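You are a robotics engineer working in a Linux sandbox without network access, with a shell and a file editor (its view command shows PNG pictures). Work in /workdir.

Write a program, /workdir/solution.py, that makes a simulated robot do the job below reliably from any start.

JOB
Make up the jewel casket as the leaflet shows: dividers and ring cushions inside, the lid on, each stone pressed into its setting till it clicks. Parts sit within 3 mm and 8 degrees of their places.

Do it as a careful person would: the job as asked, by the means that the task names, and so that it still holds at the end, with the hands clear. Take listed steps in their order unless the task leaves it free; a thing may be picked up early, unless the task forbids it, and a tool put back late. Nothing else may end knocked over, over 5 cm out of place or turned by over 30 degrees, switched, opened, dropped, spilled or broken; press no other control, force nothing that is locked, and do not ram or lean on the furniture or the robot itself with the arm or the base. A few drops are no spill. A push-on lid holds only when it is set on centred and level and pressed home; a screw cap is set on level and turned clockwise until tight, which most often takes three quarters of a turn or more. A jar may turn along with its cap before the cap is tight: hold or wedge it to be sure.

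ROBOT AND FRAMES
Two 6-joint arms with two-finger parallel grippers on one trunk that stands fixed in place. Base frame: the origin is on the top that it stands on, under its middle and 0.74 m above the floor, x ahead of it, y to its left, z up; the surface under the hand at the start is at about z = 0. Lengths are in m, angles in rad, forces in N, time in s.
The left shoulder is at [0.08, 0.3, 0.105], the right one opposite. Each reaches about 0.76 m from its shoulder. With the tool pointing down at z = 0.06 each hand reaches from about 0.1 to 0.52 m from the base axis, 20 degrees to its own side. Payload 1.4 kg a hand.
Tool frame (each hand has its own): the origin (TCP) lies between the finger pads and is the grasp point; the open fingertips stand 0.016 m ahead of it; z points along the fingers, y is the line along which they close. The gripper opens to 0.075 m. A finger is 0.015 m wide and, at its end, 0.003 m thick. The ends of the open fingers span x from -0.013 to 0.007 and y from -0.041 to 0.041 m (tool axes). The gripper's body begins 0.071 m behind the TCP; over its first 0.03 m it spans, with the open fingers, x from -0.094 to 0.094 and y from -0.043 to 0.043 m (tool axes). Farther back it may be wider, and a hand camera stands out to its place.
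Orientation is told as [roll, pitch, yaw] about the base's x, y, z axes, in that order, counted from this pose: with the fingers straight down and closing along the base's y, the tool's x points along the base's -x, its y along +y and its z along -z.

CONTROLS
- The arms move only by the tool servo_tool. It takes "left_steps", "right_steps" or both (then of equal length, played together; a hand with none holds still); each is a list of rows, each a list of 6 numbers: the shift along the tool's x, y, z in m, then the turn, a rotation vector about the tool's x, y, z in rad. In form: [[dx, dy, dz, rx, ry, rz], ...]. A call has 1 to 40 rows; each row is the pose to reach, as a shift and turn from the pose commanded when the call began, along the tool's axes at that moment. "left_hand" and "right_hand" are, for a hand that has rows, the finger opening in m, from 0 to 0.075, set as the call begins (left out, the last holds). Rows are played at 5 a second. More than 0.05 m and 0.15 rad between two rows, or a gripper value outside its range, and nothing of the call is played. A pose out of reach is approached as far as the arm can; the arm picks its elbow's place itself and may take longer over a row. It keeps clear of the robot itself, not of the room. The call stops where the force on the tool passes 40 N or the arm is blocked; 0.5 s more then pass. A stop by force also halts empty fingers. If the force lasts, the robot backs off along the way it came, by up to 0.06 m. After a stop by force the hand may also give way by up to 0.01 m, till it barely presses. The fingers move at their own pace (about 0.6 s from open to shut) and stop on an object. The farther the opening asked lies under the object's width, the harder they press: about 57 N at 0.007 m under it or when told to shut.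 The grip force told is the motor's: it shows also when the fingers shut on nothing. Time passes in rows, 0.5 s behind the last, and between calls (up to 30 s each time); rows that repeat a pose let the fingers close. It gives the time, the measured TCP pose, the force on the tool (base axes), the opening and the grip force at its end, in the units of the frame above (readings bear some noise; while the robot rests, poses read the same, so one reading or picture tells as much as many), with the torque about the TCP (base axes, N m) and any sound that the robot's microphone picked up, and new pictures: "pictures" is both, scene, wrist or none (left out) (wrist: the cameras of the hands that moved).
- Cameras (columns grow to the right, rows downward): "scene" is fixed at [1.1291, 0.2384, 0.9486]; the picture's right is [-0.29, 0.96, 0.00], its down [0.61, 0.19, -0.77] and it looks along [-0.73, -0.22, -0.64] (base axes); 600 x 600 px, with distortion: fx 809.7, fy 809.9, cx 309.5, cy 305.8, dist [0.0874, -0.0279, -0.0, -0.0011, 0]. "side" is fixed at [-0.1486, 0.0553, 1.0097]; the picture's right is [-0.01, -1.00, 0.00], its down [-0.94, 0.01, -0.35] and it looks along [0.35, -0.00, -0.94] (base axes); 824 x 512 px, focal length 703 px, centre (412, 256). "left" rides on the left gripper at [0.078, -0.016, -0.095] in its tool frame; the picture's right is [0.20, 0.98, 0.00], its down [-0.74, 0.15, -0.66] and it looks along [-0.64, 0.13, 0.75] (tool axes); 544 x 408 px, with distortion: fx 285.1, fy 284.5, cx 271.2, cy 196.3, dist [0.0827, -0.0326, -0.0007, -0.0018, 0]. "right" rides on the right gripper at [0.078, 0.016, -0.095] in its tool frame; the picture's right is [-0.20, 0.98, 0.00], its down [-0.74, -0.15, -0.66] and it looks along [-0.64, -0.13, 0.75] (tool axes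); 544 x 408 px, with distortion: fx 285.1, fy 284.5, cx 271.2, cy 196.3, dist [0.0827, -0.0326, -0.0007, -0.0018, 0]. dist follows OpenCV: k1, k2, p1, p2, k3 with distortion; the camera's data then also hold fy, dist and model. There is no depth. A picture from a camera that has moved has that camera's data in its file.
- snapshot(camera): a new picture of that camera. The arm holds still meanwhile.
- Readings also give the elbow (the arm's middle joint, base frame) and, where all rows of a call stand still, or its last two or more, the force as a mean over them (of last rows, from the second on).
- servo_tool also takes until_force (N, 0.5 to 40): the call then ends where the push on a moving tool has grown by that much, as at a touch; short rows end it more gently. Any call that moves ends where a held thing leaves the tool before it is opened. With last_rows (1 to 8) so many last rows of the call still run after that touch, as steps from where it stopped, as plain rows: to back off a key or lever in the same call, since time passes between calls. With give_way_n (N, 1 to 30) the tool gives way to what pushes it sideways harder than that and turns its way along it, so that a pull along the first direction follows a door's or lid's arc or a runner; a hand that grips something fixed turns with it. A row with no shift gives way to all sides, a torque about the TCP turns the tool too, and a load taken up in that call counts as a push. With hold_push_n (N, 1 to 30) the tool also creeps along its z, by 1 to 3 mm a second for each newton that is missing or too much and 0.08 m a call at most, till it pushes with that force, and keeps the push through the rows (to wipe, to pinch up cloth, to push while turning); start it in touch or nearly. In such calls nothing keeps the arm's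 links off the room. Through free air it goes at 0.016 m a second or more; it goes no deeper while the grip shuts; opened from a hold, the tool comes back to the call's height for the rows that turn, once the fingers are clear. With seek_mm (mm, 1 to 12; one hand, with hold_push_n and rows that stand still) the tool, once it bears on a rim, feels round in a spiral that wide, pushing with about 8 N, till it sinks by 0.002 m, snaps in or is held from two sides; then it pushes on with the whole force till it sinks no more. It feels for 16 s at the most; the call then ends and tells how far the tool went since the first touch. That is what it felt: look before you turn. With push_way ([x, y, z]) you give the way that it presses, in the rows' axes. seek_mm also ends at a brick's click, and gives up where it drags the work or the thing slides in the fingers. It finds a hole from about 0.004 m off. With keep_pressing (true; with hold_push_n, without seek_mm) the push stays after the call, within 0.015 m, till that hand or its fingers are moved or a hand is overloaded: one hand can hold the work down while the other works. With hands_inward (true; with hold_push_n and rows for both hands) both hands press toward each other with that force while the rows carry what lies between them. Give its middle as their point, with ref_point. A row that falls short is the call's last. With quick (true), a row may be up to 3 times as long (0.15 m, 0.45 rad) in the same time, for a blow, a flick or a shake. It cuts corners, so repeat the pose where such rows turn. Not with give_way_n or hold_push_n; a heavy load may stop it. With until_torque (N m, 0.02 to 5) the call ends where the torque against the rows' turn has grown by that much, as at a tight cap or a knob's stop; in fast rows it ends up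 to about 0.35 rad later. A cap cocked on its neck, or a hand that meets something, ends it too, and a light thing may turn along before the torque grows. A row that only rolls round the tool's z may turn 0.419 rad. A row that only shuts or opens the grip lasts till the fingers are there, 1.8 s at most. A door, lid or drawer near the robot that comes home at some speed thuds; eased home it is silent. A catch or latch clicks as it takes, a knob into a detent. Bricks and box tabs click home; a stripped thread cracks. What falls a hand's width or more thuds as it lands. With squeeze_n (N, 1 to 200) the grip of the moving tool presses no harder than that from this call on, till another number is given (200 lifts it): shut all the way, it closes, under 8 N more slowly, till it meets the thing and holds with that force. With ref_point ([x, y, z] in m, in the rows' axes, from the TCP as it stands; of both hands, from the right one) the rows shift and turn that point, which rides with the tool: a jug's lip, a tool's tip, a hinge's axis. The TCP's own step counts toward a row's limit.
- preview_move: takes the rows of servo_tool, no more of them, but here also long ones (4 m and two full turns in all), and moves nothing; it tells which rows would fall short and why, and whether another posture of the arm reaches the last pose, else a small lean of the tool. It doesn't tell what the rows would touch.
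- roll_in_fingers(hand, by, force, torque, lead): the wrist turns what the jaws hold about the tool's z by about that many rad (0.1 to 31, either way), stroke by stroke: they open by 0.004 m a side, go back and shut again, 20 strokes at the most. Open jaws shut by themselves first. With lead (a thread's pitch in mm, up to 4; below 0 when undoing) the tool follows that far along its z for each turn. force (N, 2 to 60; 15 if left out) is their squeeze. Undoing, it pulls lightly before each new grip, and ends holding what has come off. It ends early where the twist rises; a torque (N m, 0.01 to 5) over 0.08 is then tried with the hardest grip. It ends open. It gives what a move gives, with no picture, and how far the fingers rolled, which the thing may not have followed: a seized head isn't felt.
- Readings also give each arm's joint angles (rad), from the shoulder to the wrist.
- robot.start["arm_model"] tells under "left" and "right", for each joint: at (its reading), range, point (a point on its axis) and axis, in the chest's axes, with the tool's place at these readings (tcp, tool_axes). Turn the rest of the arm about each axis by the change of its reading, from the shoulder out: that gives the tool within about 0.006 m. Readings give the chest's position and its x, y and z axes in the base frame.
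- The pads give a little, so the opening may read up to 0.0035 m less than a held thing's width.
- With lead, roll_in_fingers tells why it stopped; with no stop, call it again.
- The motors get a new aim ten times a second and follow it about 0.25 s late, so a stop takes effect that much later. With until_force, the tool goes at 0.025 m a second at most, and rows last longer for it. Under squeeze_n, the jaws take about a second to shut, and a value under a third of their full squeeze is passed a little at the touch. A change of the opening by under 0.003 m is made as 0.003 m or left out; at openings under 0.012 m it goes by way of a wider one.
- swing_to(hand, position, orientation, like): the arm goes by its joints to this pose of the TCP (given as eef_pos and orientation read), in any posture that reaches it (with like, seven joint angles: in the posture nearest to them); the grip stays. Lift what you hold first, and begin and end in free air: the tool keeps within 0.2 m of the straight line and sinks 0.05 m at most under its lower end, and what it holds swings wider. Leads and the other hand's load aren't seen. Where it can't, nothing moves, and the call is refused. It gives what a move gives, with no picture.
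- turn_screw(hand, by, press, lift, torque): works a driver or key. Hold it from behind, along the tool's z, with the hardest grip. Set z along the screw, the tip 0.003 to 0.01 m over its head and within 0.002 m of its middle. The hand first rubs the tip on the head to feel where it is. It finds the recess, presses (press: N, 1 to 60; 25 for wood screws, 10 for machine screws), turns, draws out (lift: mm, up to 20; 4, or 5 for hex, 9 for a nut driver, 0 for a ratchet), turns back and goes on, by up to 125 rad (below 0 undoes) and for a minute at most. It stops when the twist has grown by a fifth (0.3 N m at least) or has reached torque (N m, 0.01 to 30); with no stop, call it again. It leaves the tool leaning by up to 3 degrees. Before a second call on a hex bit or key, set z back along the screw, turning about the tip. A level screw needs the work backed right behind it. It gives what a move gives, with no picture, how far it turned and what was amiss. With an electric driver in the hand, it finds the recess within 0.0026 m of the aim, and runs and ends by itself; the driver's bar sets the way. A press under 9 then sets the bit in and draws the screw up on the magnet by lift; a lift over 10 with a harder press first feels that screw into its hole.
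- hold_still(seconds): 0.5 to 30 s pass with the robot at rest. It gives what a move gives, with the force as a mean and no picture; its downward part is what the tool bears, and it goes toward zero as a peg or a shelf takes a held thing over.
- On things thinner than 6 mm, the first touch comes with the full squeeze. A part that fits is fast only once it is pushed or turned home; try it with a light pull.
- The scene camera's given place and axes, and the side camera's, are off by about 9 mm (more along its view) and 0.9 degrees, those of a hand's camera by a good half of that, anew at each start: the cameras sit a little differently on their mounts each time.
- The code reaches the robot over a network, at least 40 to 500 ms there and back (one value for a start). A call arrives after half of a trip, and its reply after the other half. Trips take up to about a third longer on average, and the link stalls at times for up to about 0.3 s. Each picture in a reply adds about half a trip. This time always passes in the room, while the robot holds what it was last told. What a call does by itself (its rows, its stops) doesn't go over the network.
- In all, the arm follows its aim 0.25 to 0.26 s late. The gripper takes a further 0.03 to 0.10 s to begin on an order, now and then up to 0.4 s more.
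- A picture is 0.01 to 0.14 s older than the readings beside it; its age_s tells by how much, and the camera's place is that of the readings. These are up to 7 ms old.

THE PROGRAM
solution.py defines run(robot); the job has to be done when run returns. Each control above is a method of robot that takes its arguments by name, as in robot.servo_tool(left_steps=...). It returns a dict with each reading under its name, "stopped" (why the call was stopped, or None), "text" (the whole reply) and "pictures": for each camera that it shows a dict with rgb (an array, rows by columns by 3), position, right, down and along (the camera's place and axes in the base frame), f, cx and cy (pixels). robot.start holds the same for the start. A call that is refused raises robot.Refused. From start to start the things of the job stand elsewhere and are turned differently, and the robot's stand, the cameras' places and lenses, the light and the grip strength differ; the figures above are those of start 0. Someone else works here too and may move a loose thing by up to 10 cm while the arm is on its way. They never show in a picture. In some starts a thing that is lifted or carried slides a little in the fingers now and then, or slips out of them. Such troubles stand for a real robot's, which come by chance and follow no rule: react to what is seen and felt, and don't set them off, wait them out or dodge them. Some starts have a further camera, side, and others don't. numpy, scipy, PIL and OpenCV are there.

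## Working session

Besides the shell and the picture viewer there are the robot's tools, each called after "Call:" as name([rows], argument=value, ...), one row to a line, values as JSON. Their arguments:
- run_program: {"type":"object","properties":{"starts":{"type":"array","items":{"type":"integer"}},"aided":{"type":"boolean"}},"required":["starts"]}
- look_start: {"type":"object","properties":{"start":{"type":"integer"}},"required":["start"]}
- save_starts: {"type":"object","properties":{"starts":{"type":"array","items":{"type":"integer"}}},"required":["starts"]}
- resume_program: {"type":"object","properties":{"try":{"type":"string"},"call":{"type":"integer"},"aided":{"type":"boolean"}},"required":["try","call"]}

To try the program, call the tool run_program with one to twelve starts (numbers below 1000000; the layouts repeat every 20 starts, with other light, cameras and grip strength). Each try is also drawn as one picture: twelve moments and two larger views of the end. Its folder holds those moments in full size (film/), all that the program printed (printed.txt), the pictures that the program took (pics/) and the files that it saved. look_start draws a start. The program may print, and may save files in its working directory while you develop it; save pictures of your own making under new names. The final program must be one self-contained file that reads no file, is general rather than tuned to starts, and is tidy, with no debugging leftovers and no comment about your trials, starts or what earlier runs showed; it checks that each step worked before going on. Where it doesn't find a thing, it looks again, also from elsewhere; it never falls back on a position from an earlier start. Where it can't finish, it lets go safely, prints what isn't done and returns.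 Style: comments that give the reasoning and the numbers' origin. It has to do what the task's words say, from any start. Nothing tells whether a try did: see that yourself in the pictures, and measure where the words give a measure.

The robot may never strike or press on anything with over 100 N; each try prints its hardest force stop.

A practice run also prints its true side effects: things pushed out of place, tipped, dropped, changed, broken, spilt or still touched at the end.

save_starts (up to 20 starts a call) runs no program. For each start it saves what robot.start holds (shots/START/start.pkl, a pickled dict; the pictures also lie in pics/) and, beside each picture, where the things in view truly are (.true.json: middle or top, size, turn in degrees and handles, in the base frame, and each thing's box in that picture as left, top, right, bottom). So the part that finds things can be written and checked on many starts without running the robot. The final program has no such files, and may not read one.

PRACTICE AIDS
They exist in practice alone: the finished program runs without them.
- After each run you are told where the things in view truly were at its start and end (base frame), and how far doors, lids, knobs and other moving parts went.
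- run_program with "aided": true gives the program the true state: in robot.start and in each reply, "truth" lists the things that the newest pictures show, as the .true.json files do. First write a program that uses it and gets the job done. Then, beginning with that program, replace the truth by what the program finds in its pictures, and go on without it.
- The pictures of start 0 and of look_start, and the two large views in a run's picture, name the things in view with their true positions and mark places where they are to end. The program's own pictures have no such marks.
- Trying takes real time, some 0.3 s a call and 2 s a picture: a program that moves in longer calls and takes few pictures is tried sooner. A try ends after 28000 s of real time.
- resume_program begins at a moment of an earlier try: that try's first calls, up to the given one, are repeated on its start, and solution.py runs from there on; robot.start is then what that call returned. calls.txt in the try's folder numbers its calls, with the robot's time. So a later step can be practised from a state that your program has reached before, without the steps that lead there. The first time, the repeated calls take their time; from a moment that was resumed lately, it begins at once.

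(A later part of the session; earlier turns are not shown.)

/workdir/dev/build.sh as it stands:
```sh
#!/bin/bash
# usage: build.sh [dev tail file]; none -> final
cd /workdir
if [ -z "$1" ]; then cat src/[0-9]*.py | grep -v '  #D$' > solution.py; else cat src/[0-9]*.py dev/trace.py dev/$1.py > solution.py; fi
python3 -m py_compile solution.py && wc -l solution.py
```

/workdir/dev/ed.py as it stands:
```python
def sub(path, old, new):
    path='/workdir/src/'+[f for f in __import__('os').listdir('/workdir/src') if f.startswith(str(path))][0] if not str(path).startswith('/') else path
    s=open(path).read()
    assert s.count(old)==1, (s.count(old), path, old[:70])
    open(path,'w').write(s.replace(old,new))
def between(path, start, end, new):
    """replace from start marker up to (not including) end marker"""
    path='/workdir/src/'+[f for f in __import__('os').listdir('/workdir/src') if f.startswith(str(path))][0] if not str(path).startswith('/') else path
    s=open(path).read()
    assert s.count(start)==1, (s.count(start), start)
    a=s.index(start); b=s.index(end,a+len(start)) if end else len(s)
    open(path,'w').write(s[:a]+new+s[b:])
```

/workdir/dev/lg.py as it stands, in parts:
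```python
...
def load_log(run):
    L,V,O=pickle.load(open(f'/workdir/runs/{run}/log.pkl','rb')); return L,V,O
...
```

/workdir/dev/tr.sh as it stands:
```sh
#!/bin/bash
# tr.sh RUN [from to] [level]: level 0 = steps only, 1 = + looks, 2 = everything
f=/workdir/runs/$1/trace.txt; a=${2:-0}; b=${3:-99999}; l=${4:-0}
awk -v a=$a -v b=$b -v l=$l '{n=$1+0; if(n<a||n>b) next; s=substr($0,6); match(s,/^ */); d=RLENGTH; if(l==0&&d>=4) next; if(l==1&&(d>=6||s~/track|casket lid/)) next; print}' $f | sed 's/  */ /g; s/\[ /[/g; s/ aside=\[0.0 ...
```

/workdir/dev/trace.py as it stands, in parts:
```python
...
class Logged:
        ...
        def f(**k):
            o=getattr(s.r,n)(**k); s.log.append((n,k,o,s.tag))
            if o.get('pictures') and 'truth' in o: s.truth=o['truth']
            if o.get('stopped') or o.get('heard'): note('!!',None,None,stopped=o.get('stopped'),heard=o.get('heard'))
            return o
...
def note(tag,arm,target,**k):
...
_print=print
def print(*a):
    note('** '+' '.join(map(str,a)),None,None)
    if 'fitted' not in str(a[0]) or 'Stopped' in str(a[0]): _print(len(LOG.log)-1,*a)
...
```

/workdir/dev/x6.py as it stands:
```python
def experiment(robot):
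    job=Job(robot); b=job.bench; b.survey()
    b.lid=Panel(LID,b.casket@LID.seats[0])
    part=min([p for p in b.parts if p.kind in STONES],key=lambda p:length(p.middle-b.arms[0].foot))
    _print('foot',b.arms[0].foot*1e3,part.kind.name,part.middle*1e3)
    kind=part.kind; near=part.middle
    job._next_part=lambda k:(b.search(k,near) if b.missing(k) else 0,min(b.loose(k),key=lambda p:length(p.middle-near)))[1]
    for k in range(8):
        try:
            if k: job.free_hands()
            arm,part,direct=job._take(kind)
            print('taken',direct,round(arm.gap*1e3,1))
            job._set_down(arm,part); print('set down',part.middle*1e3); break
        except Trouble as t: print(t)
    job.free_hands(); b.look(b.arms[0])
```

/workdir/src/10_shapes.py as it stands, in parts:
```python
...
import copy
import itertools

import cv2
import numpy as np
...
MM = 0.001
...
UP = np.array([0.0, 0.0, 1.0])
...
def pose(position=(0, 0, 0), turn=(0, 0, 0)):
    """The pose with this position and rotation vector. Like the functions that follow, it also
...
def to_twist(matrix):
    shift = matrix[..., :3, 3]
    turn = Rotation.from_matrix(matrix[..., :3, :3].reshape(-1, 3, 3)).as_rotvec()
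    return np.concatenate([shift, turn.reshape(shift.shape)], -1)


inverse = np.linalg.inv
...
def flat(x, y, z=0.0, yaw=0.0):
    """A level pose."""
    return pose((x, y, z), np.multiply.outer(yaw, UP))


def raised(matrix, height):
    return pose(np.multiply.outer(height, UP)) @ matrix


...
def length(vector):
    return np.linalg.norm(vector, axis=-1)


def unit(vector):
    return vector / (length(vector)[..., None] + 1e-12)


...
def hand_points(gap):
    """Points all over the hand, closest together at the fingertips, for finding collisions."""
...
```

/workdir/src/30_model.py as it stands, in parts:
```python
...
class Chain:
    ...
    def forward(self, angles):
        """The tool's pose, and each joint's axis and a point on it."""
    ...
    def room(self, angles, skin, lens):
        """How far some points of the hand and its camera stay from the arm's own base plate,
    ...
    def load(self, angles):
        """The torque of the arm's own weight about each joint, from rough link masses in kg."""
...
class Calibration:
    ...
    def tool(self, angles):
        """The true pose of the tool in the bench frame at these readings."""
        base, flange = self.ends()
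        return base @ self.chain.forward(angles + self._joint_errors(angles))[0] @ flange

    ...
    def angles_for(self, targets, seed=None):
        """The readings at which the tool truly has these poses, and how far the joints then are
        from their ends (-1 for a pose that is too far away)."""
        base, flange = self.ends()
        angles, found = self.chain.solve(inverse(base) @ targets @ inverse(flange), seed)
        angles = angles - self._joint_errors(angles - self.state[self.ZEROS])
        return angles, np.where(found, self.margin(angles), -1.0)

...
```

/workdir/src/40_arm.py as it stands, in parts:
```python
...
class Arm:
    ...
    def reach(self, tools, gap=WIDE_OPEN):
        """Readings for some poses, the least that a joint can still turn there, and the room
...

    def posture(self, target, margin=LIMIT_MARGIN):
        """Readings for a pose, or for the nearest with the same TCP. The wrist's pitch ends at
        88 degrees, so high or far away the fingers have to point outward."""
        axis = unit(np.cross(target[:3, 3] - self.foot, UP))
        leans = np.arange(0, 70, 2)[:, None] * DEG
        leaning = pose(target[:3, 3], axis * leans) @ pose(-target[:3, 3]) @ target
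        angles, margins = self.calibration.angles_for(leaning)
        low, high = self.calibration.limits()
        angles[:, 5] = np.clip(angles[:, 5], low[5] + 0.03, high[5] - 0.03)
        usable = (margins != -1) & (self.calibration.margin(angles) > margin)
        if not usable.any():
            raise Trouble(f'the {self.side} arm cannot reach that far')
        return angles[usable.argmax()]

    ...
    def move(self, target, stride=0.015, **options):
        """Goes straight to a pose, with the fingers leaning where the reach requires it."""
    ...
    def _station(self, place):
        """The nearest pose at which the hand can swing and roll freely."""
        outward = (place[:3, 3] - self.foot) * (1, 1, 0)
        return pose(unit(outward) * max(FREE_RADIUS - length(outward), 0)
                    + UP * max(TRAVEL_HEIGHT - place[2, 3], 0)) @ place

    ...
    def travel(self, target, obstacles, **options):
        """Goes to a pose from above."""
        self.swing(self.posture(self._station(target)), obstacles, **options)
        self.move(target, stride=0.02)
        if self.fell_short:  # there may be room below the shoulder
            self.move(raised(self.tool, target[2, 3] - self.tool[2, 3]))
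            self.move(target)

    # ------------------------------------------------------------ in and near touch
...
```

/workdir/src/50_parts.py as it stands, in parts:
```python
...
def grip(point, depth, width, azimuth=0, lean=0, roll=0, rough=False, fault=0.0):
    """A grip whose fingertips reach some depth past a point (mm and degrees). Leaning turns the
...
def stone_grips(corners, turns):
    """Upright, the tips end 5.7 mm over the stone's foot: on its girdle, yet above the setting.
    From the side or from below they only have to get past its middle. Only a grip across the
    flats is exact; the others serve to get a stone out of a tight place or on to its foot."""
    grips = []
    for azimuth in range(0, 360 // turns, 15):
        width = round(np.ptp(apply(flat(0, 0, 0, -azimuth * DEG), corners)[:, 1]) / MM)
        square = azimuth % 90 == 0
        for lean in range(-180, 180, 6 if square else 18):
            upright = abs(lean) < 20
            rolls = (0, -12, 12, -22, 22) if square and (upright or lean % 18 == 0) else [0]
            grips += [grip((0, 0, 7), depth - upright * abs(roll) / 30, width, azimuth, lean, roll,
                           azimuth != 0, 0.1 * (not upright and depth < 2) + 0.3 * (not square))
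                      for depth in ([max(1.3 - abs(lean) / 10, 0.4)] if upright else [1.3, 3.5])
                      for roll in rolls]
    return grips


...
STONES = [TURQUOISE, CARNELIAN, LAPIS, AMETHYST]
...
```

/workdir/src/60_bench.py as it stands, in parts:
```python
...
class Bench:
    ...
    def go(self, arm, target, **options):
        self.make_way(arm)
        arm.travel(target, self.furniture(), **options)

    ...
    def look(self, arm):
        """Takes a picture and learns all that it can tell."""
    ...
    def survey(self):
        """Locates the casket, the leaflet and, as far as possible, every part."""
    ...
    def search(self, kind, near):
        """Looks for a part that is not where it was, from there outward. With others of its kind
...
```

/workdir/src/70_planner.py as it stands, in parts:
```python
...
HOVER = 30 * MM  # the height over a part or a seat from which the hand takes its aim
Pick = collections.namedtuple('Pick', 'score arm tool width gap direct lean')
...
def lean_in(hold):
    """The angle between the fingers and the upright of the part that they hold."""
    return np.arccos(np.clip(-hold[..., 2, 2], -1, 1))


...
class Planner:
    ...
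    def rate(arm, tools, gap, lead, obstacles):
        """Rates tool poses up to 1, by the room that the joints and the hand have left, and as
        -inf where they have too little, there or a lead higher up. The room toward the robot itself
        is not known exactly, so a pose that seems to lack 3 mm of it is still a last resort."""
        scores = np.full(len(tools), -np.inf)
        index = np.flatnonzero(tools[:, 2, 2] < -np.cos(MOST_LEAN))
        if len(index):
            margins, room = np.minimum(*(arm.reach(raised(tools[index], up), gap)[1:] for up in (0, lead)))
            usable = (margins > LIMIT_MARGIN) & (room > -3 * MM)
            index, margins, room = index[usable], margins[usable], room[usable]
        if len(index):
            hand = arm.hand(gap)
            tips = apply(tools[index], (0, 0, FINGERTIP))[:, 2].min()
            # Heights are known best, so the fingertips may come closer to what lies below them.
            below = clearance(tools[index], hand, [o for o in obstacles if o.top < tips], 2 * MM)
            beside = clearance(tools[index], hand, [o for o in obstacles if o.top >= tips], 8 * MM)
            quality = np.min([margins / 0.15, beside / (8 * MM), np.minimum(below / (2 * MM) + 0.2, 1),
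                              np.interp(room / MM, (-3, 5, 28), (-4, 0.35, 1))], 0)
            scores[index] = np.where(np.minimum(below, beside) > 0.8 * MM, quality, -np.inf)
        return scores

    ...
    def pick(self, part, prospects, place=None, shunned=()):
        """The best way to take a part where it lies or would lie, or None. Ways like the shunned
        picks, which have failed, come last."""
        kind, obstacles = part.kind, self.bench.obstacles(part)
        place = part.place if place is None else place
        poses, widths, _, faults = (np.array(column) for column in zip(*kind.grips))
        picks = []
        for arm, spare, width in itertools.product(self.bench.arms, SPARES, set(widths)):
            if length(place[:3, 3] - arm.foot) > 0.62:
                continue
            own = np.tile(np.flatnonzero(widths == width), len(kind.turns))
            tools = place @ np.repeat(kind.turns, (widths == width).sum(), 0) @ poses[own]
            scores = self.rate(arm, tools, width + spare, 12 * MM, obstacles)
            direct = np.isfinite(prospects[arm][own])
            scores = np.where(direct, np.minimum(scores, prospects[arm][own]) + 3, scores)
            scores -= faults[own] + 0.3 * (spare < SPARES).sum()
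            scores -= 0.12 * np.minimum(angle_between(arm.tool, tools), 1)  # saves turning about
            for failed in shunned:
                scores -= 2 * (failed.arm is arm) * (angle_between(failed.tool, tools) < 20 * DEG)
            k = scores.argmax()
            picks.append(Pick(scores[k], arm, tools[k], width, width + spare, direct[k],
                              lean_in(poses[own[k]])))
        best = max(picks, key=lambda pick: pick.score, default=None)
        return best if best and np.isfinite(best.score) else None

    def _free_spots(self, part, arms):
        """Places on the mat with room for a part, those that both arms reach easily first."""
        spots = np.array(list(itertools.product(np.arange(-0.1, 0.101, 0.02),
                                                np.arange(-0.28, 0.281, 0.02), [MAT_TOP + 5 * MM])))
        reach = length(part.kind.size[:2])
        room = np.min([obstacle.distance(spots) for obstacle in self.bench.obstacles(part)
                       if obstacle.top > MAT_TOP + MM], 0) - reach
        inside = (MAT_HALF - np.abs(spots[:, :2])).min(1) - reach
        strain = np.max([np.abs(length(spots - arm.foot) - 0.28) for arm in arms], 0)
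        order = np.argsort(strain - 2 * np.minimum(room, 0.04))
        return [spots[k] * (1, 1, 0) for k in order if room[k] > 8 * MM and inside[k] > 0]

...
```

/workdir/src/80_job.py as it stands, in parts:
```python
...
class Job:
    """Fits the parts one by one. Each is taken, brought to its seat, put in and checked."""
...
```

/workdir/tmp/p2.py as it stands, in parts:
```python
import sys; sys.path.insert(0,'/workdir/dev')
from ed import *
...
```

```bash
cd /workdir; bash dev/tr.sh 026_start25 212 235 2 | grep -v -E 'mount|new|glimpse|casket|gap want' | cut -c1-165 | tail -22; echo;  bash dev/tr.sh 026_start65 150 175 2 | grep -v -E 'mount|new|glimpse|casket|gap want'| cut -c1-165 | tail -20; for s in 5 45 85 105; do grep -E 'pick|closed' runs/026_start$s/trace.txt | tail -2 | cut -c1-200| sed 's/  */ /g'; done; cat dev/selffit.py | head -40
```

```text
 216 wider share=0.44 wider=0.5
 216 track r d[0.3 -0.0 -0.1] r[-0.0 -0.1 0.0] at[-136 -261 53] n=52 share=0.44
 216 locate kind=turquoise planes=[36, 36, 36, 36] cost=120 margin=35 tilt=0
 216 pick r d[0.3 0.6 2.3] r[-0.3 5.7 -17.9] at[-136 -261 53] est[-138.0 -256.5 7.4] y60 t0 true[-139 -257 7] y74 t0 score=-2.54 lean=22 gap=18.2
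 221 wider share=0.54 wider=0.61
 221 track r d[0.2 0.4 -0.3] r[0.0 -0.1 -0.0] at[-136 -262 50] n=69 share=0.54
 221 locate kind=turquoise planes=[36, 36, 36, 36] cost=119 margin=14 tilt=0
 221 pick r d[2.1 -0.6 0.2] r[-0.1 -0.1 15.9] at[-136 -262 50] est[-138.2 -256.0 7.2] y59 t0 true[-139 -257 7] y74 t0 score=-3.06 lean=22 gap=18.2
 223 lower r d[0.2 0.3 8.6] r[0.1 0.1 -0.1] F[1.4 -1.5 0.8] sunk=2.8
 224 lower r d[0.9 0.1 5.9] r[-0.0 0.0 -0.2] F[0.1 -0.9 -0.1] sunk=2.7
 225 lower r d[0.2 0.8 3.8] r[0.1 0.1 -0.2] F[0.1 -1.6 0.4] sunk=2.1
 226 lower r d[-0.8 0.3 1.2] r[-0.1 -0.2 -0.3] F[1.0 -0.7 -0.1] sunk=2.6
 227 lower r d[-0.2 -0.2 0.5] r[-0.0 -0.1 -0.1] F[-0.9 0.4 1.6] sunk=0.7
 228 lower r d[-0.1 -0.1 0.5] r[0.2 0.2 0.1] F[-0.9 -1.3 2.7] sunk=0.0
 229 lower r d[-0.3 -0.1 0.4] r[0.1 0.1 0.0] F[1.0 -1.3 3.2] sunk=0.2
 231 closed r d[1.1 -1.3 0.9] r[-0.3 -0.2 -0.2] at[-137 -262 21] gap=0.0 width=14.0
 233 ** the fingers closed on nothing

 151 track r d[0.5 0.4 -0.0] r[0.1 -0.1 -0.0] at[-136 -263 51] n=51 share=0.52
 151 locate kind=turquoise planes=[36, 36, 36, 36] cost=113 margin=34 tilt=0
 151 pick r d[-0.6 -0.5 0.4] r[-0.6 -6.7 0.2] at[-136 -263 51] est[-137.8 -256.4 7.3] y58 t0 true[-139 -257 7] y74 t0 score=-3.11 lean=25 gap=21.5
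 156 track r d[0.0 0.1 0.0] r[0.0 -0.1 -0.0] at[-134 -262 52] n=56 share=0.62
 156 locate kind=turquoise planes=[36, 36, 36, 32] cost=108 margin=5 tilt=21
 156 pick r d[5.0 2.7 0.4] r[-8.2 19.9 -17.8] at[-134 -262 52] est[-138.9 -256.7 8.9] y31 t21 true[-139 -257 7] y74 t0 score=-1.02 lean=25 gap=21.5
 161 wider share=0.51 wider=0.48
 161 track r d[0.3 0.3 -0.1] r[-0.0 -0.1 -0.0] at[-138 -264 52] n=58 share=0.51
 161 locate kind=turquoise planes=[36, 36, 32, 36] cost=104 margin=9 tilt=23
 161 pick r d[1.5 0.4 0.6] r[3.0 -3.2 -1.6] at[-138 -264 52] est[-139.5 -257.4 8.7] y25 t23 true[-139 -257 7] y74 t0 score=-1.1 lean=28 gap=21.5
 163 lower r d[-0.9 0.3 8.8] r[-0.0 0.0 -0.0] F[0.7 -1.1 0.6] sunk=2.2
 164 lower r d[0.7 -1.1 6.0] r[-0.2 -0.1 -0.0] F[-0.3 -0.2 0.0] sunk=2.8
 165 lower r d[-0.4 0.6 3.1] r[0.2 0.3 -0.1] F[-0.6 0.8 0.7] sunk=2.9
 166 lower r d[0.6 -0.1 1.5] r[-0.1 0.1 0.0] F[-2.3 -0.2 1.1] sunk=1.6
 167 lower r d[-0.3 0.7 1.2] r[0.1 0.2 0.1] F[0.1 -1.3 -0.1] sunk=0.3
 168 lower r d[-0.7 0.3 0.6] r[0.2 -0.1 0.1] F[-0.1 0.7 0.2] sunk=0.6
 169 lower r d[-0.7 0.3 0.5] r[0.1 -0.2 0.0] F[0.7 -0.7 1.0] sunk=0.1
 170 lower r d[-0.4 0.5 0.4] r[-0.2 0.3 -0.4] F[-0.8 -1.2 2.9] sunk=0.1
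 172 closed r d[0.7 -2.2 1.1] r[-0.8 0.1 -0.1] at[-139 -267 23] gap=0.0 width=14.0
 174 ** the fingers closed on nothing
 52 pick r d[2.3 2.0 0.4] r[-0.2 -0.3 -6.0] at[-136 -260 51] est[-139.6 -257.3 7.0] y-4 t0 true[-139 -257 7] y74 t0 score=2.36 lean=18 gap=18.2
 65 closed r d[-1.2 0.3 0.8] r[ 0.0 -0.0 0.1] at[-140 -261 21] gap=12.5 width=14.0
 74 pick r d[ 1.6 -0.6 1.2] r[ 0.4 -0.2 0.5] at[-137 -262 52] est[-139.4 -257.2 7.0] y61 t0 true[-139 -257 7] y74 t0 score=0.44 lean=18 gap=18.2
 86 closed r d[-1.0 0.9 0.0] r[0.0 0.1 0.0] at[-140 -261 20] gap=12.5 width=14.0
 52 pick r d[2.0 0.6 1.3] r[ 0.0 -0.2 1.6] at[-137 -261 52] est[-139.4 -257.2 7.0] y-2 t0 true[-139 -257 7] y74 t0 score=2.46 lean=18 gap=18.2
 63 closed r d[ 0.3 -0.2 2.7] r[-0.2 -0.0 0.2] at[-139 -262 23] gap=12.2 width=14.0
 54 pick r d[ 1.6 -0.3 2.4] r[-0.1 -0.0 1.8] at[-137 -262 53] est[-139.4 -256.9 7.0] y-2 t0 true[-139 -257 7] y74 t0 score=2.46 lean=18 gap=18.2
 66 closed r d[0.3 0.3 2.2] r[ 0.1 0.0 -0.2] at[-139 -261 23] gap=12.2 width=14.0
from lg import *
import re,collections
D=pickle.load(open('/workdir/runs/014_start0/prev.pkl','rb')); st=load_log('014_start0')[0][0][2]
CH={s:Chain(st['arm_model'][s],np.array(st['chest position'])) for s in('left','right')}
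B=[];MARG=[];FREE=[];cnt=collections.Counter()
for side,q,t in D:
    m=re.search(r'\(row (\d+): (.*?); short by ([\d.]+) m and ([\d.]+) rad',t)
    if not m: cnt['free']+=1; FREE+=[(side,x) for x in q[::-1][:9:4]]; MARG+=[0]*len(q[::-1][:9:4]); continue
    k=int(m.group(1))-3; cnt[m.group(2)[:30]+('early' if k<1 else '')]+=1
    if 'meet' in m.group(2) and k>=2:
        s=float(m.group(3))/(.2/36); f=k-s; i=max(int(f),0); B.append((side,q[i]+(q[min(i+1,len(q)-1)]-q[i])*(f-i))); js=[j for j in (i-2,i-6) if j>=0]; FREE+=[(side,q[j]) for j in js]; MARG+=[(f-j)*5.5*.4 for j in js]
```

```bash
cd /workdir; cat dev/selfc.py | head -40; python3 - <<'EOF'
import pickle
D=pickle.load(open('/workdir/runs/014_start0/prev.pkl','rb'))
seen=set()
for s,q,t in D:
    k=t[:25]+str('another' in t)+str('lean' in t)
    if k not in seen and len(seen)<5: seen.add(k); print(t[:600],'\n')
EOF
```

```text
def experiment(robot):
    rng=np.random.default_rng(1); out=[]
    for side in ('right','left'):
        ch=Chain(robot.start['arm_model'][side],np.array(robot.start['chest position']))
        q0=np.array(robot.start[side+'_joint angles'])[JOINTS]; T0=ch.forward(q0)[0]; foot=ch.points[0]*(1,1,0)
        n=0
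        while n<(420 if side=='right' else 120):
            az=rng.uniform(-1.5,1.9)*(1 if side=='right' else -1); roll=rng.uniform(-2.0,2.0); z=rng.uniform(.015,.17)
            pitch=rng.choice([0,1,1])*rng.uniform(-.6,.6); lean=rng.choice([0,1])*rng.uniform(-.3,.3)
            u=np.array([np.cos(az),np.sin(az),0])
            rs=np.linspace(.23,.03,37)
            Ts=np.array([tool_pose(foot+u*r+UP*z,az+roll,pitch,lean) for r in rs])
            q,ok=ch.solve(Ts); ok&=ch.margin(q)>.01
            if not ok[0]: continue
            k=len(ok) if ok.all() else ok.argmin()
            if k<8: continue
            Ts=Ts[:k]; q=q[:k]
            mid=ch.forward(np.linspace(q0,q[0],4)[1:3])[0]
            rows=to_twist(inverse(T0)@np.concatenate([mid,Ts]))
            try: r=robot.r.preview_move(**{side+'_steps':rows.tolist()})
            except robot.Refused as e: _print('ref',e); n+=1; continue
            out.append((side,q,r['text'])); n+=1
            if n<4: _print(r.keys(),r['text'][:600])
    pickle.dump(out,open('prev.pkl','wb'))
right hand would fall short: row 21, 22, 23, 24, 25, 26, 27, 28, 29, 30, 31, 32, 33, 34, 35, 36 (row 21: the arm would meet the robot's body; short by 0.009 m and 0.0 rad; no clear posture reaches the last pose from here) 

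every row is in reach 

right hand would fall short: row 3, 4, 5 (row 3: the arm would meet the robot's body; short by 0.014 m and 0.035 rad; another posture of the arm reaches the last pose) 

left hand would fall short: row 18, 19, 20, 21, 22, 23, 24, 25, 26, 27, 28 (row 18: the arm would meet the robot's body; short by 0.004 m and 0.0 rad; no clear posture reaches the last pose from here) 

left hand would fall short: row 23, 24, 25, 26, 27, 28, 29, 30, 31 (row 23: the arm would meet the robot's body; short by 0.007 m and 0.0 rad; another posture of the arm reaches the last pose) 
```

```bash
cd /workdir; cat > dev/x7.py <<'EOF'
def experiment(robot):
    import re
    job=Job(robot); b=job.bench; b.survey(); arm=b.arms[0]
    part=min([p for p in b.parts if p.kind in STONES],key=lambda p:length(p.middle-arm.foot))
    place=flat(-.1394,-.2571,0); out=[]
    ref=place@grip((0,0,7),.4,14,277,18).pose
    b.go(arm,pose((.012,-.03,.045))@ref,gap=.0182); b.look(arm)
    T0=arm.chain.forward(arm.angles)[0]; u=unit((place[:3,3]-arm.foot)*(1,1,0))
    for az in np.arange(255,301,5):
      for lean in (6,12,18,24,30,36,42):
        for roll in (0,-6,-12):
            t=place@grip((0,0,7),.4,14,az,lean,roll).pose
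            ds=np.r_[40,np.arange(24,-17,-4)]*MM
            Ts=pose(np.outer(ds,u))@t
            q,mg=arm.calibration.angles_for(Ts)
            r=robot.r.preview_move(right_steps=to_twist(inverse(T0)@arm.chain.forward(q)[0]).tolist())['text']
            out.append((az,lean,roll,ds,q,arm.chain.room(q,hand_points(.0182),arm.stated_lens),r))
    pickle.dump((out,arm.chain.__dict__,arm.stated_lens),open('prev.pkl','wb'))
EOF
bash dev/build.sh x7
```

```text
2568 solution.py
```

Call:
run_program(starts=[25], aided=true)

```text
start 25: the program ran to its end; ended at 169 s after 260 calls; force stops 0; side effects: none; picture: runs/027_start25/film.png
truly, at the start (base frame, m): long divider middle [0.18, 0.102, 0.023], turned -90.0 degrees; short divider middle [0.275, 0.037, 0.023], turned 0.0 degrees; short divider middle [0.275, 0.092, 0.023], turned 0.0 degrees; ring cushion middle [0.384, 0.226, 0.018], turned -50.0 degrees; ring cushion middle [0.222, 0.201, 0.022], turned -115.0 degrees; casket lid middle [0.384, -0.433, 0.023], turned 16.0 degrees; round turquoise stone middle [0.144, 0.02, 0.019], turned -163.0 degrees; round turquoise stone middle [0.126, -0.355, 0.007], turned 74.0 degrees; round turquoise stone middle [0.258, -0.323, 0.019], turned 68.0 degrees; round turquoise stone middle [0.187, -0.422, 0.007], turned -169.0 degrees; oval carnelian stone middle [0.126, -0.133, 0.007], turned 105.0 degrees; oval carnelian stone middle [0.245, -0.39, 0.019], turned -122.0 degrees; square lapis stone middle [0.338, -0.073, 0.019], turned -174.0 degrees; square lapis stone middle [0.213, -0.378, 0.019], turned -83.0 degrees; round amethyst stone middle [0.156, -0.424, 0.007], turned -47.0 degrees; nail brush middle [0.412, 0.6, 0.177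], turned -90.0 degrees
truly, at the end (base frame, m): long divider middle [0.18, 0.102, 0.023], turned -90.0 degrees; short divider middle [0.275, 0.037, 0.023], turned 0.0 degrees; short divider middle [0.275, 0.092, 0.023], turned 0.0 degrees; ring cushion middle [0.384, 0.226, 0.018], turned -50.0 degrees; ring cushion middle [0.222, 0.201, 0.022], turned -115.0 degrees; casket lid middle [0.384, -0.433, 0.023], turned 16.0 degrees; round turquoise stone middle [0.144, 0.02, 0.019], turned -163.0 degrees; round turquoise stone middle [0.126, -0.355, 0.007], turned 74.0 degrees; round turquoise stone middle [0.258, -0.323, 0.019], turned 68.0 degrees; round turquoise stone middle [0.187, -0.422, 0.007], turned -169.0 degrees; oval carnelian stone middle [0.126, -0.133, 0.007], turned 105.0 degrees; oval carnelian stone middle [0.245, -0.39, 0.019], turned -122.0 degrees; square lapis stone middle [0.338, -0.073, 0.019], turned -174.0 degrees; square lapis stone middle [0.213, -0.378, 0.019], turned -83.0 degrees; round amethyst stone middle [0.156, -0.424, 0.007], turned -47.0 degrees; nail brush middle [0.412, 0.6, 0.177], turned -90.0 degrees
calls 51 pics 17 cpu 7
```

```bash
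cd /workdir; cat > tmp/r4.py <<'EOF'
import pickle,re,numpy as np,sys
out,_,_=pickle.load(open(sys.argv[1],'rb'))
T={}
for az,lean,roll,ds,q,room,t in out:
    m=re.search(r'row ([\d, ]+) \(row (\d+): (.*?); short by ([\d.]+) m',t)
    if not m: d=-16; mr=room[-1]*1e3
    else:
        k=int(m.group(2))-1; d=ds[k]*1e3+float(m.group(4))*1e3; mr=np.interp(d,ds[::-1]*1e3,room[::-1]*1e3)
        if k==0: d=99
    T[az,lean,roll]=(-d,mr)
for roll in (0,-6,-12):
    print('roll',roll,' true radial room (model room at boundary)')
    for lean in (6,12,18,24,30,36,42): print('%3d'%lean,*['%4.0f(%3.0f)'%T[az,lean,roll] for az in range(255,301,5)])
EOF
python3 tmp/r4.py runs/027_start25/prev.pkl
```

```text
roll 0  true radial room (model room at boundary)
  6  -16( -7)  -11(-10)   -7(-11)   -4(-11)   -3( -8)   -2( -5)   -3( -1)   -2(  1)   -7( -3)  -18( -5)
 12   -9( -8)   -7( -7)   -5( -6)   -3( -4)   -2( -1)   -1(  2)   -2(  6)   -0(  3)   -0( -1)  -10( -1)
 18  -10( -1)   -7( -0)   -5(  2)   -3(  4)   -2(  7)   -1(  6)   -0(  5)    1(  5)    4(  2)   -3(  2)
 24  -11(  7)   -8(  8)   -6(  9)   -4(  9)   -2(  7)   -0(  6)    1(  5)    4(  3)    6(  1)    4(  2)
 30  -12(  8)   -9(  9)   -6(  9)   -4(  9)   -2(  8)    1(  6)    3(  4)    6(  1)    9( -1)   11( -3)
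 36  -12(  7)   -9(  8)   -6(  8)   -4(  8)   -1(  7)    3(  4)    5(  3)    9( -1)   12( -3)   16( -6)
 42  -12(  7)   -9(  7)   -6(  7)   -2(  6)    1(  6)    5(  3)    8(  1)   11( -2)   16( -6)   16( -6)
roll -6  true radial room (model room at boundary)
  6   -7( -9)   -4(-10)   -1(-11)    1(-11)    3(-10)    6(-10)    6( -7)    6( -3)    6( -0)    2( -3)
 12   -5( -5)   -2( -6)   -0( -5)    2( -4)    4( -3)    6( -1)    7(  0)    7(  0)    8( -1)    8( -1)
 18   -5(  1)   -2(  1)    1(  2)    3(  3)    4(  4)    6(  2)    8( -0)    9( -1)   10( -2)   12( -4)
 24   -4(  7)   -2(  8)    1(  7)    3(  5)    5(  3)    7(  1)    9( -1)   10( -2)   12( -4)   16( -7)
 30   -5(  7)   -2(  7)    1(  7)    3(  5)    5(  3)    8(  1)   10( -1)   12( -3)   16( -7)   16( -7)
 36   -6(  7)   -2(  6)   -0(  7)    3(  5)    6(  3)    9(  0)   12( -3)   16( -6)   16( -6)   16( -6)
 42   -6(  6)   -2(  6)    1(  6)    4(  5)    7(  2)   10( -0)   16( -6)   16( -6)   16( -6)   16( -6)
roll -12  true radial room (model room at boundary)
  6   -0( -8)    3(-10)    5(-11)    6(-10)    8(-10)   10(-10)   12( -9)   16(-10)   16( -8)   16( -7)
 12   -0( -2)    4( -5)    6( -5)    9( -5)   11( -5)   13( -4)   16( -6)   16( -7)   16( -7)   16( -7)
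 18   -0(  4)    3(  3)    7(  2)    9(  1)   11( -1)   13( -4)   16( -6)   16( -7)   16( -7)   16( -7)
 24    1(  6)    4(  6)    7(  3)    9(  1)   11( -1)   16( -6)   16( -6)   16( -7)   16( -7)   16( -7)
 30    1(  5)    4(  6)    7(  3)   10(  0)   12( -2)   16( -6)   16( -6)   16( -6)   16( -6)   16( -6)
 36    1(  5)    4(  5)    7(  3)   10(  0)   12( -2)   16( -5)   16( -6)   16( -6)   16( -6)   16( -6)
 42    1(  4)    4(  5)    7(  3)   10(  0)   16( -5)   16( -5)   16( -5)   16( -5)   16( -5)   16( -5)
```

```bash
cd /workdir; cat > tmp/p3.py <<'EOF'
import sys; sys.path.insert(0,'/workdir/dev')
from ed import *
between(50,"""            upright = abs(lean) < 20
""","    return grips\n","""            above = abs(lean) < 45
            rolls = (6, 12) if above else (12, 22) if lean % 18 == 0 else ()  # more would slide off the dome
            grips += [grip((0, 0, 7), depth, width, azimuth, lean, roll, azimuth != 0,
                           0.1 * (not above and depth < 2) + 0.3 * (not square))
                      for depth in ([max(1.3 - abs(lean) / 10, 0.4)] if above else [1.3, 3.5])
                      for roll in [0] + [side * roll for roll in rolls for side in (-1, 1) if square]]
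""")
sub(40,"""        if self.fell_short:  # there may be room below the shoulder
            self.move(raised(self.tool, target[2, 3] - self.tool[2, 3]))
            self.move(target)
""","")
sub(40,"    def posture(",'''    def room_at(self, tool):
        """How much nearer to its own base than a pose the robot would let the hand go, up to
        12 mm. Where the estimate leaves a doubt, the robot is asked; but only from near by, since
        the preview starts from the command, which the arm's sag sets off from the readings."""
        most = 12 * MM
        if length(tool[:3, 3] - self.tool[:3, 3]) > 0.12 or self.reach(tool[None], 0.02)[2][0] > 0.016:
            return most
        inward = unit((self.foot - tool[:3, 3]) * (1, 1, 0))
        stations = [self.posture(self._station(place)) for place in (self.tool, tool)]
        path = np.vstack([self.angles, np.linspace(*stations, 4),
                          self.calibration.angles_for(pose(np.outer((-0.03, most), inward)) @ tool)[0]])
        places = self.chain.forward(path)[0]
        rows = to_twist(inverse(places[0]) @ places[1:])
        text = self.robot.preview_move(**{self.side + '_steps': rows.tolist()})['text']
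        short = re.search(r'\\(row (\\d+):.*?short by ([\\d.]+) m', text)
        note('      preview', None, None, short=short and short.groups())  #D
        if short is None:
            return most
        return most - float(short[2]) if int(short[1]) == len(rows) else -most

    def posture(''')
sub(10,"import itertools\n","import itertools\nimport re\n")
sub(70,"""        is not known exactly, so a pose that seems to lack 3 mm of it is still a last resort.\"\"\"""",
"""        is only estimated, so a pose that seems to lack some of it is still a last resort.\"\"\"""")
sub(70,"(room > -3 * MM)","(room > -8 * MM)")
sub(70,"np.interp(room / MM, (-3, 5, 28), (-4, 0.35, 1))","np.interp(room / MM, (-8, 8, 28), (-1, 0.45, 1))")
between(70,"            k = scores.argmax()\n            picks.append","    def _free_spots",'''            picks += [Pick(scores[k], arm, tools[k], width, width + spare, direct[k], lean_in(poses[own[k]]))
                      for k in np.argsort(-scores)[:25] if np.isfinite(scores[k])]
        return self._best_allowed(picks)

    @staticmethod
    def _best_allowed(picks):
        """The best pick, once those that the robot would cut short are marked down, or None."""
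        best = None
        for pick in sorted(picks, key=lambda pick: -pick.score)[:60]:
            if best and best.score >= pick.score:
                break
            score = pick.score + np.interp(pick.arm.room_at(pick.tool) / MM, (-3, 3), (-8, 0), -np.inf)
            if score > (best.score if best else -np.inf):
                best = pick._replace(score=score)
        return best

''')
EOF
python3 tmp/p3.py; sed -i 's/^def experiment(robot):$/def experiment(robot):/' dev/x6.py; bash dev/build.sh x6
```

```text
2593 solution.py
```

Call:
run_program(starts=[25], aided=true)

```text
start 25: the program ran to its end; ended at 1787 s after 2841 calls; force stops 0; side effects: none; picture: runs/028_start25/film.png
truly, at the start (base frame, m): long divider middle [0.18, 0.102, 0.023], turned -90.0 degrees; short divider middle [0.275, 0.037, 0.023], turned 0.0 degrees; short divider middle [0.275, 0.092, 0.023], turned 0.0 degrees; ring cushion middle [0.384, 0.226, 0.018], turned -50.0 degrees; ring cushion middle [0.222, 0.201, 0.022], turned -115.0 degrees; casket lid middle [0.384, -0.433, 0.023], turned 16.0 degrees; round turquoise stone middle [0.144, 0.02, 0.019], turned -163.0 degrees; round turquoise stone middle [0.126, -0.355, 0.007], turned 74.0 degrees; round turquoise stone middle [0.258, -0.323, 0.019], turned 68.0 degrees; round turquoise stone middle [0.187, -0.422, 0.007], turned -169.0 degrees; oval carnelian stone middle [0.126, -0.133, 0.007], turned 105.0 degrees; oval carnelian stone middle [0.245, -0.39, 0.019], turned -122.0 degrees; square lapis stone middle [0.338, -0.073, 0.019], turned -174.0 degrees; square lapis stone middle [0.213, -0.378, 0.019], turned -83.0 degrees; round amethyst stone middle [0.156, -0.424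, 0.007], turned -47.0 degrees; nail brush middle [0.412, 0.6, 0.177], turned -90.0 degrees
truly, at the end (base frame, m): long divider middle [0.18, 0.102, 0.023], turned -90.0 degrees; short divider middle [0.275, 0.037, 0.023], turned 0.0 degrees; short divider middle [0.275, 0.092, 0.023], turned 0.0 degrees; ring cushion middle [0.384, 0.226, 0.018], turned -50.0 degrees; ring cushion middle [0.222, 0.201, 0.022], turned -115.0 degrees; casket lid middle [0.384, -0.433, 0.023], turned 16.0 degrees; round turquoise stone middle [0.144, 0.02, 0.019], turned -163.0 degrees; round turquoise stone middle [0.126, -0.355, 0.007], turned 74.0 degrees; round turquoise stone middle [0.258, -0.323, 0.019], turned 68.0 degrees; round turquoise stone middle [0.187, -0.422, 0.007], turned -169.0 degrees; oval carnelian stone middle [0.126, -0.133, 0.007], turned 105.0 degrees; oval carnelian stone middle [0.245, -0.39, 0.019], turned -122.0 degrees; square lapis stone middle [0.338, -0.073, 0.019], turned -174.0 degrees; square lapis stone middle [0.213, -0.378, 0.019], turned -83.0 degrees; round amethyst stone middle [0.156, -0.424, 0.007], turned -47.0 degrees; nail brush middle [0.412, 0.6, 0.177], turned -90.0 degrees
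foot [-208.8 -202.5    0.0] turquoise [-140.1 -255.7    7.0]
377 no sure grip was found
728 no sure grip was found
1086 no sure grip was found
1443 no sure grip was found
1791 no sure grip was found
2136 no sure grip was found
2482 no sure grip was found
2836 no sure grip was found
calls 2842 pics 124 cpu 276
```

```bash
cd /workdir; R=$(ls runs | tail -1); bash dev/tr.sh $R 40 400 1 | grep -v -E 'mount|new|glimpse' | cut -c1-165 | head -40; grep -c preview runs/$R/trace.txt
```

```text
 45 take kind=turquoise at=[-140.1 -255.7 7.0]
 45 pick r d[95.4 -44.1 111.7] r[-15.9 -10.0 47.4] at[-44 -304 162] est[-140.1 -255.7 7.0] y0 t0 true[-139 -257 7] y74 t0 score=2.36 lean=18 gap=21.5
 48 short text=row 5 (row 5: the arm would meet the robot's body; short by 0.007 m and 0.0 rad)
 50 locate kind=turquoise planes=[36] cost=11 margin=41 tilt=0
 89 short text=row 5 (row 5: the arm would meet the robot's body; short by 0.009 m and 0.0 rad)
 91 locate kind=turquoise planes=[36, 36] cost=21 margin=40 tilt=0
 130 short text=row 5 (row 5: the arm would meet the robot's body; short by 0.012 m and 0.0 rad)
 132 locate kind=turquoise planes=[36, 36, 36] cost=31 margin=30 tilt=0
 171 short text=row 5 (row 5: the arm would meet the robot's body; short by 0.009 m and 0.0 rad)
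 173 locate kind=turquoise planes=[36, 36, 36, 36] cost=40 margin=22 tilt=0
 212 short text=row 5 (row 5: the arm would meet the robot's body; short by 0.009 m and 0.0 rad)
 214 locate kind=turquoise planes=[36, 36, 36, 36] cost=38 margin=24 tilt=0
 253 short text=row 5 (row 5: the arm would meet the robot's body; short by 0.009 m and 0.0 rad)
 255 locate kind=turquoise planes=[36, 36, 36, 36] cost=38 margin=25 tilt=0
 294 short text=row 5 (row 5: the arm would meet the robot's body; short by 0.012 m and 0.017 rad)
 296 locate kind=turquoise planes=[36, 36, 36, 36] cost=39 margin=24 tilt=0
 335 short text=row 5 (row 5: the arm would meet the robot's body; short by 0.009 m and 0.0 rad)
 337 locate kind=turquoise planes=[36, 36, 36, 36] cost=40 margin=23 tilt=0
 375 short text=row 5 (row 5: the arm would meet the robot's body; short by 0.011 m and 0.0 rad)
 377 locate kind=turquoise planes=[36, 36, 36, 36] cost=43 margin=20 tilt=0
 377 ** no sure grip was found
 397 take kind=turquoise at=[-139.3 -257.1 6.9]
 397 pick r d[-60.5 260.0 110.0] r[-11.6 -16.4 94.8] at[-199 -1 160] est[-139.3 -257.1 6.9] y30 t0 true[-139 -257 7] y74 t0 score=2.42 lean=18 gap=21.5
 399 short text=row 5 (row 5: the arm would meet the robot's body; short by 0.009 m and 0.0 rad)
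2296
```

```bash
cd /workdir; R=$(ls runs | tail -1); grep preview runs/$R/trace.txt | head -36 | sed 's/.*short=//' | tr '\n' ' '; python3 - <<'EOF'
import sys; sys.path.insert(0,'/workdir/dev')
from lg import *
L,V,O=load_log('028_start25')
for i in (51,52,70): print(L[i][0],L[i][2]['text'][:300]); print(np.round(L[i][1]['right_steps'],3))
EOF
```

```text
('5', '0.006') ('6', '0.042') ('5', '0.006') ('6', '0.042') ('5', '0.012') ('5', '0.009') ('5', '0.015') ('5', '0.013') ('5', '0.009') ('5', '0.021') ('5', '0.016') ('5', '0.013') ('5', '0.01') ('5', '0.006') ('6', '0.038') ('5', '0.01') ('6', '0.039') ('6', '0.039') ('6', '0.043') ('6', '0.042') ('5', '0.006') ('6', '0.042') ('5', '0.007') ('6', '0.038') ('6', '0.037') ('5', '0.019') ('6', '0.04') ('5', '0.016') ('6', '0.042') ('5', '0.006') ('6', '0.035') ('5', '0.012') ('5', '0.019') ('5', '0.021') ('5', '0.018') ('5', '0.013') preview_move right hand would fall short: row 5, 6 (row 5: the arm would meet the robot's body; short by 0.006 m and 0.0 rad; no clear posture reaches the last pose from here)
[[-0.045  0.028 -0.064 -0.027 -0.068 -0.009]
 [-0.045  0.025 -0.064 -0.061 -0.06   0.119]
 [-0.046  0.022 -0.064 -0.095 -0.05   0.246]
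 [-0.048  0.02  -0.065 -0.129 -0.038  0.373]
 [-0.045  0.006  0.039 -0.13  -0.035  0.373]
 [-0.008 -0.008  0.053 -0.131 -0.032  0.373]]
preview_move right hand would fall short: row 6 (row 6: the arm would meet the robot's body; short by 0.042 m and 0.0 rad; no clear posture reaches the last pose from here)
[[-0.045  0.028 -0.064 -0.027 -0.068 -0.009]
 [-0.045  0.025 -0.064 -0.078 -0.044  0.111]
 [-0.047  0.022 -0.064 -0.13  -0.019  0.232]
 [-0.048  0.018 -0.065 -0.183  0.007  0.352]
 [-0.046  0.006  0.038 -0.149  0.07   0.365]
 [-0.009 -0.008  0.053 -0.15   0.073  0.364]]
preview_move right hand would fall short: row 6 (row 6: the arm would meet the robot's body; short by 0.042 m and 0.0 rad; no clear posture reaches the last pose from here)
[[-0.045  0.028 -0.064 -0.027 -0.068 -0.009]
 [-0.045  0.025 -0.064 -0.069 -0.047  0.149]
 [-0.046  0.022 -0.064 -0.111 -0.023  0.306]
 [-0.048  0.019 -0.065 -0.152  0.004  0.463]
 [-0.046  0.006  0.038 -0.095  0.095  0.481]
 [-0.009 -0.008  0.053 -0.096  0.098  0.48 ]]
```

```bash
cd /workdir; cat > dev/x7.py <<'EOF'
def experiment(robot):
    job=Job(robot); b=job.bench; b.survey(); arm=b.arms[0]
    place=flat(-.1394,-.2571,0)
    u=unit((place[:3,3]-arm.foot)*(1,1,0))
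    t=place@grip((0,0,7),.4,14,275,30,-6).pose
    def ask(tag,q):
        T0=arm.chain.forward(arm.angles)[0]
        _print(tag,len(q),robot.r.preview_move(right_steps=to_twist(inverse(T0)@arm.chain.forward(np.array(q))[0]).tolist())['text'][22:150].replace("the arm would meet the robot's body",'body'))
    Q=lambda ds,zs:list(arm.calibration.angles_for(pose((np.outer(ds,u)+np.outer(zs,UP))*MM)@t)[0])
    def tests():
        st=list(np.linspace(*[arm.posture(arm._station(p)) for p in (arm.tool,t)],4))
        ask('direct',Q([0],[0]))
        ask('radial',Q([40,24,12,8,4,0,-4,-8,-12],[0]*9))
        ask('st+30',st+Q([30],[0]))
        ask('st+diag',st+Q([60,50,40,30,20,10,5,0,-4,-8,-12],[70,50,30,15,5,0,0,0,0,0,0]))
        ask('down',Q([0]*10,[30,20,10,5,0,-4,-8,-12,-16,-20]))
        ask('down30',Q([30]*10,[30,20,10,5,0,-4,-8,-12,-16,-20]))
    b.go(arm,pose((.012,-.03,.045))@t,gap=.0182); b.look(arm); tests()
    b.go(arm,raised(place@grip((0,0,7),.4,14,305,12).pose,HOVER)); b.look(arm); _print('blocked',arm.tool[:3,3]*1e3); tests()
EOF
bash dev/build.sh x7
```

```text
2597 solution.py
```

Call:
run_program(starts=[25], aided=true)

```text
start 25: the program ran to its end; ended at 99 s after 61 calls; force stops 0; side effects: none; picture: runs/029_start25/film.png
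truly, at the start (base frame, m): long divider middle [0.18, 0.102, 0.023], turned -90.0 degrees; short divider middle [0.275, 0.037, 0.023], turned 0.0 degrees; short divider middle [0.275, 0.092, 0.023], turned 0.0 degrees; ring cushion middle [0.384, 0.226, 0.018], turned -50.0 degrees; ring cushion middle [0.222, 0.201, 0.022], turned -115.0 degrees; casket lid middle [0.384, -0.433, 0.023], turned 16.0 degrees; round turquoise stone middle [0.144, 0.02, 0.019], turned -163.0 degrees; round turquoise stone middle [0.126, -0.355, 0.007], turned 74.0 degrees; round turquoise stone middle [0.258, -0.323, 0.019], turned 68.0 degrees; round turquoise stone middle [0.187, -0.422, 0.007], turned -169.0 degrees; oval carnelian stone middle [0.126, -0.133, 0.007], turned 105.0 degrees; oval carnelian stone middle [0.245, -0.39, 0.019], turned -122.0 degrees; square lapis stone middle [0.338, -0.073, 0.019], turned -174.0 degrees; square lapis stone middle [0.213, -0.378, 0.019], turned -83.0 degrees; round amethyst stone middle [0.156, -0.424, 0.007], turned -47.0 degrees; nail brush middle [0.412, 0.6, 0.177], turned -90.0 degrees
truly, at the end (base frame, m): long divider middle [0.18, 0.102, 0.023], turned -90.0 degrees; short divider middle [0.275, 0.037, 0.023], turned 0.0 degrees; short divider middle [0.275, 0.092, 0.023], turned 0.0 degrees; ring cushion middle [0.384, 0.226, 0.018], turned -50.0 degrees; ring cushion middle [0.222, 0.201, 0.022], turned -115.0 degrees; casket lid middle [0.384, -0.433, 0.023], turned 16.0 degrees; round turquoise stone middle [0.144, 0.02, 0.019], turned -163.0 degrees; round turquoise stone middle [0.126, -0.355, 0.007], turned 74.0 degrees; round turquoise stone middle [0.258, -0.323, 0.019], turned 68.0 degrees; round turquoise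 stone middle [0.187, -0.422, 0.007], turned -169.0 degrees; oval carnelian stone middle [0.126, -0.133, 0.007], turned 105.0 degrees; oval carnelian stone middle [0.245, -0.39, 0.019], turned -122.0 degrees; square lapis stone middle [0.338, -0.073, 0.019], turned -174.0 degrees; square lapis stone middle [0.213, -0.378, 0.019], turned -83.0 degrees; round amethyst stone middle [0.156, -0.424, 0.007], turned -47.0 degrees; nail brush middle [0.412, 0.6, 0.177], turned -90.0 degrees
direct 1 
radial 9 short: row 9 (row 9: body; short by 0.007 m and 0.0 rad; no clear posture reaches the last pose f
st+30 5 
st+diag 15 short: row 15 (row 15: body; short by 0.006 m and 0.0 rad; no clear posture reaches the last pose
down 10 
down30 10 
blocked [-133.8 -261.7   52.5]
direct 1 
radial 9 short: row 8, 9 (row 8: body; short by 0.004 m and 0.0 rad; no clear posture reaches the last pos
st+30 5 
st+diag 15 short: row 14, 15 (row 14: body; short by 0.003 m and 0.0 rad; no clear posture reaches the last 
down 10 
down30 10 
calls 50 pics 17 cpu 7
```

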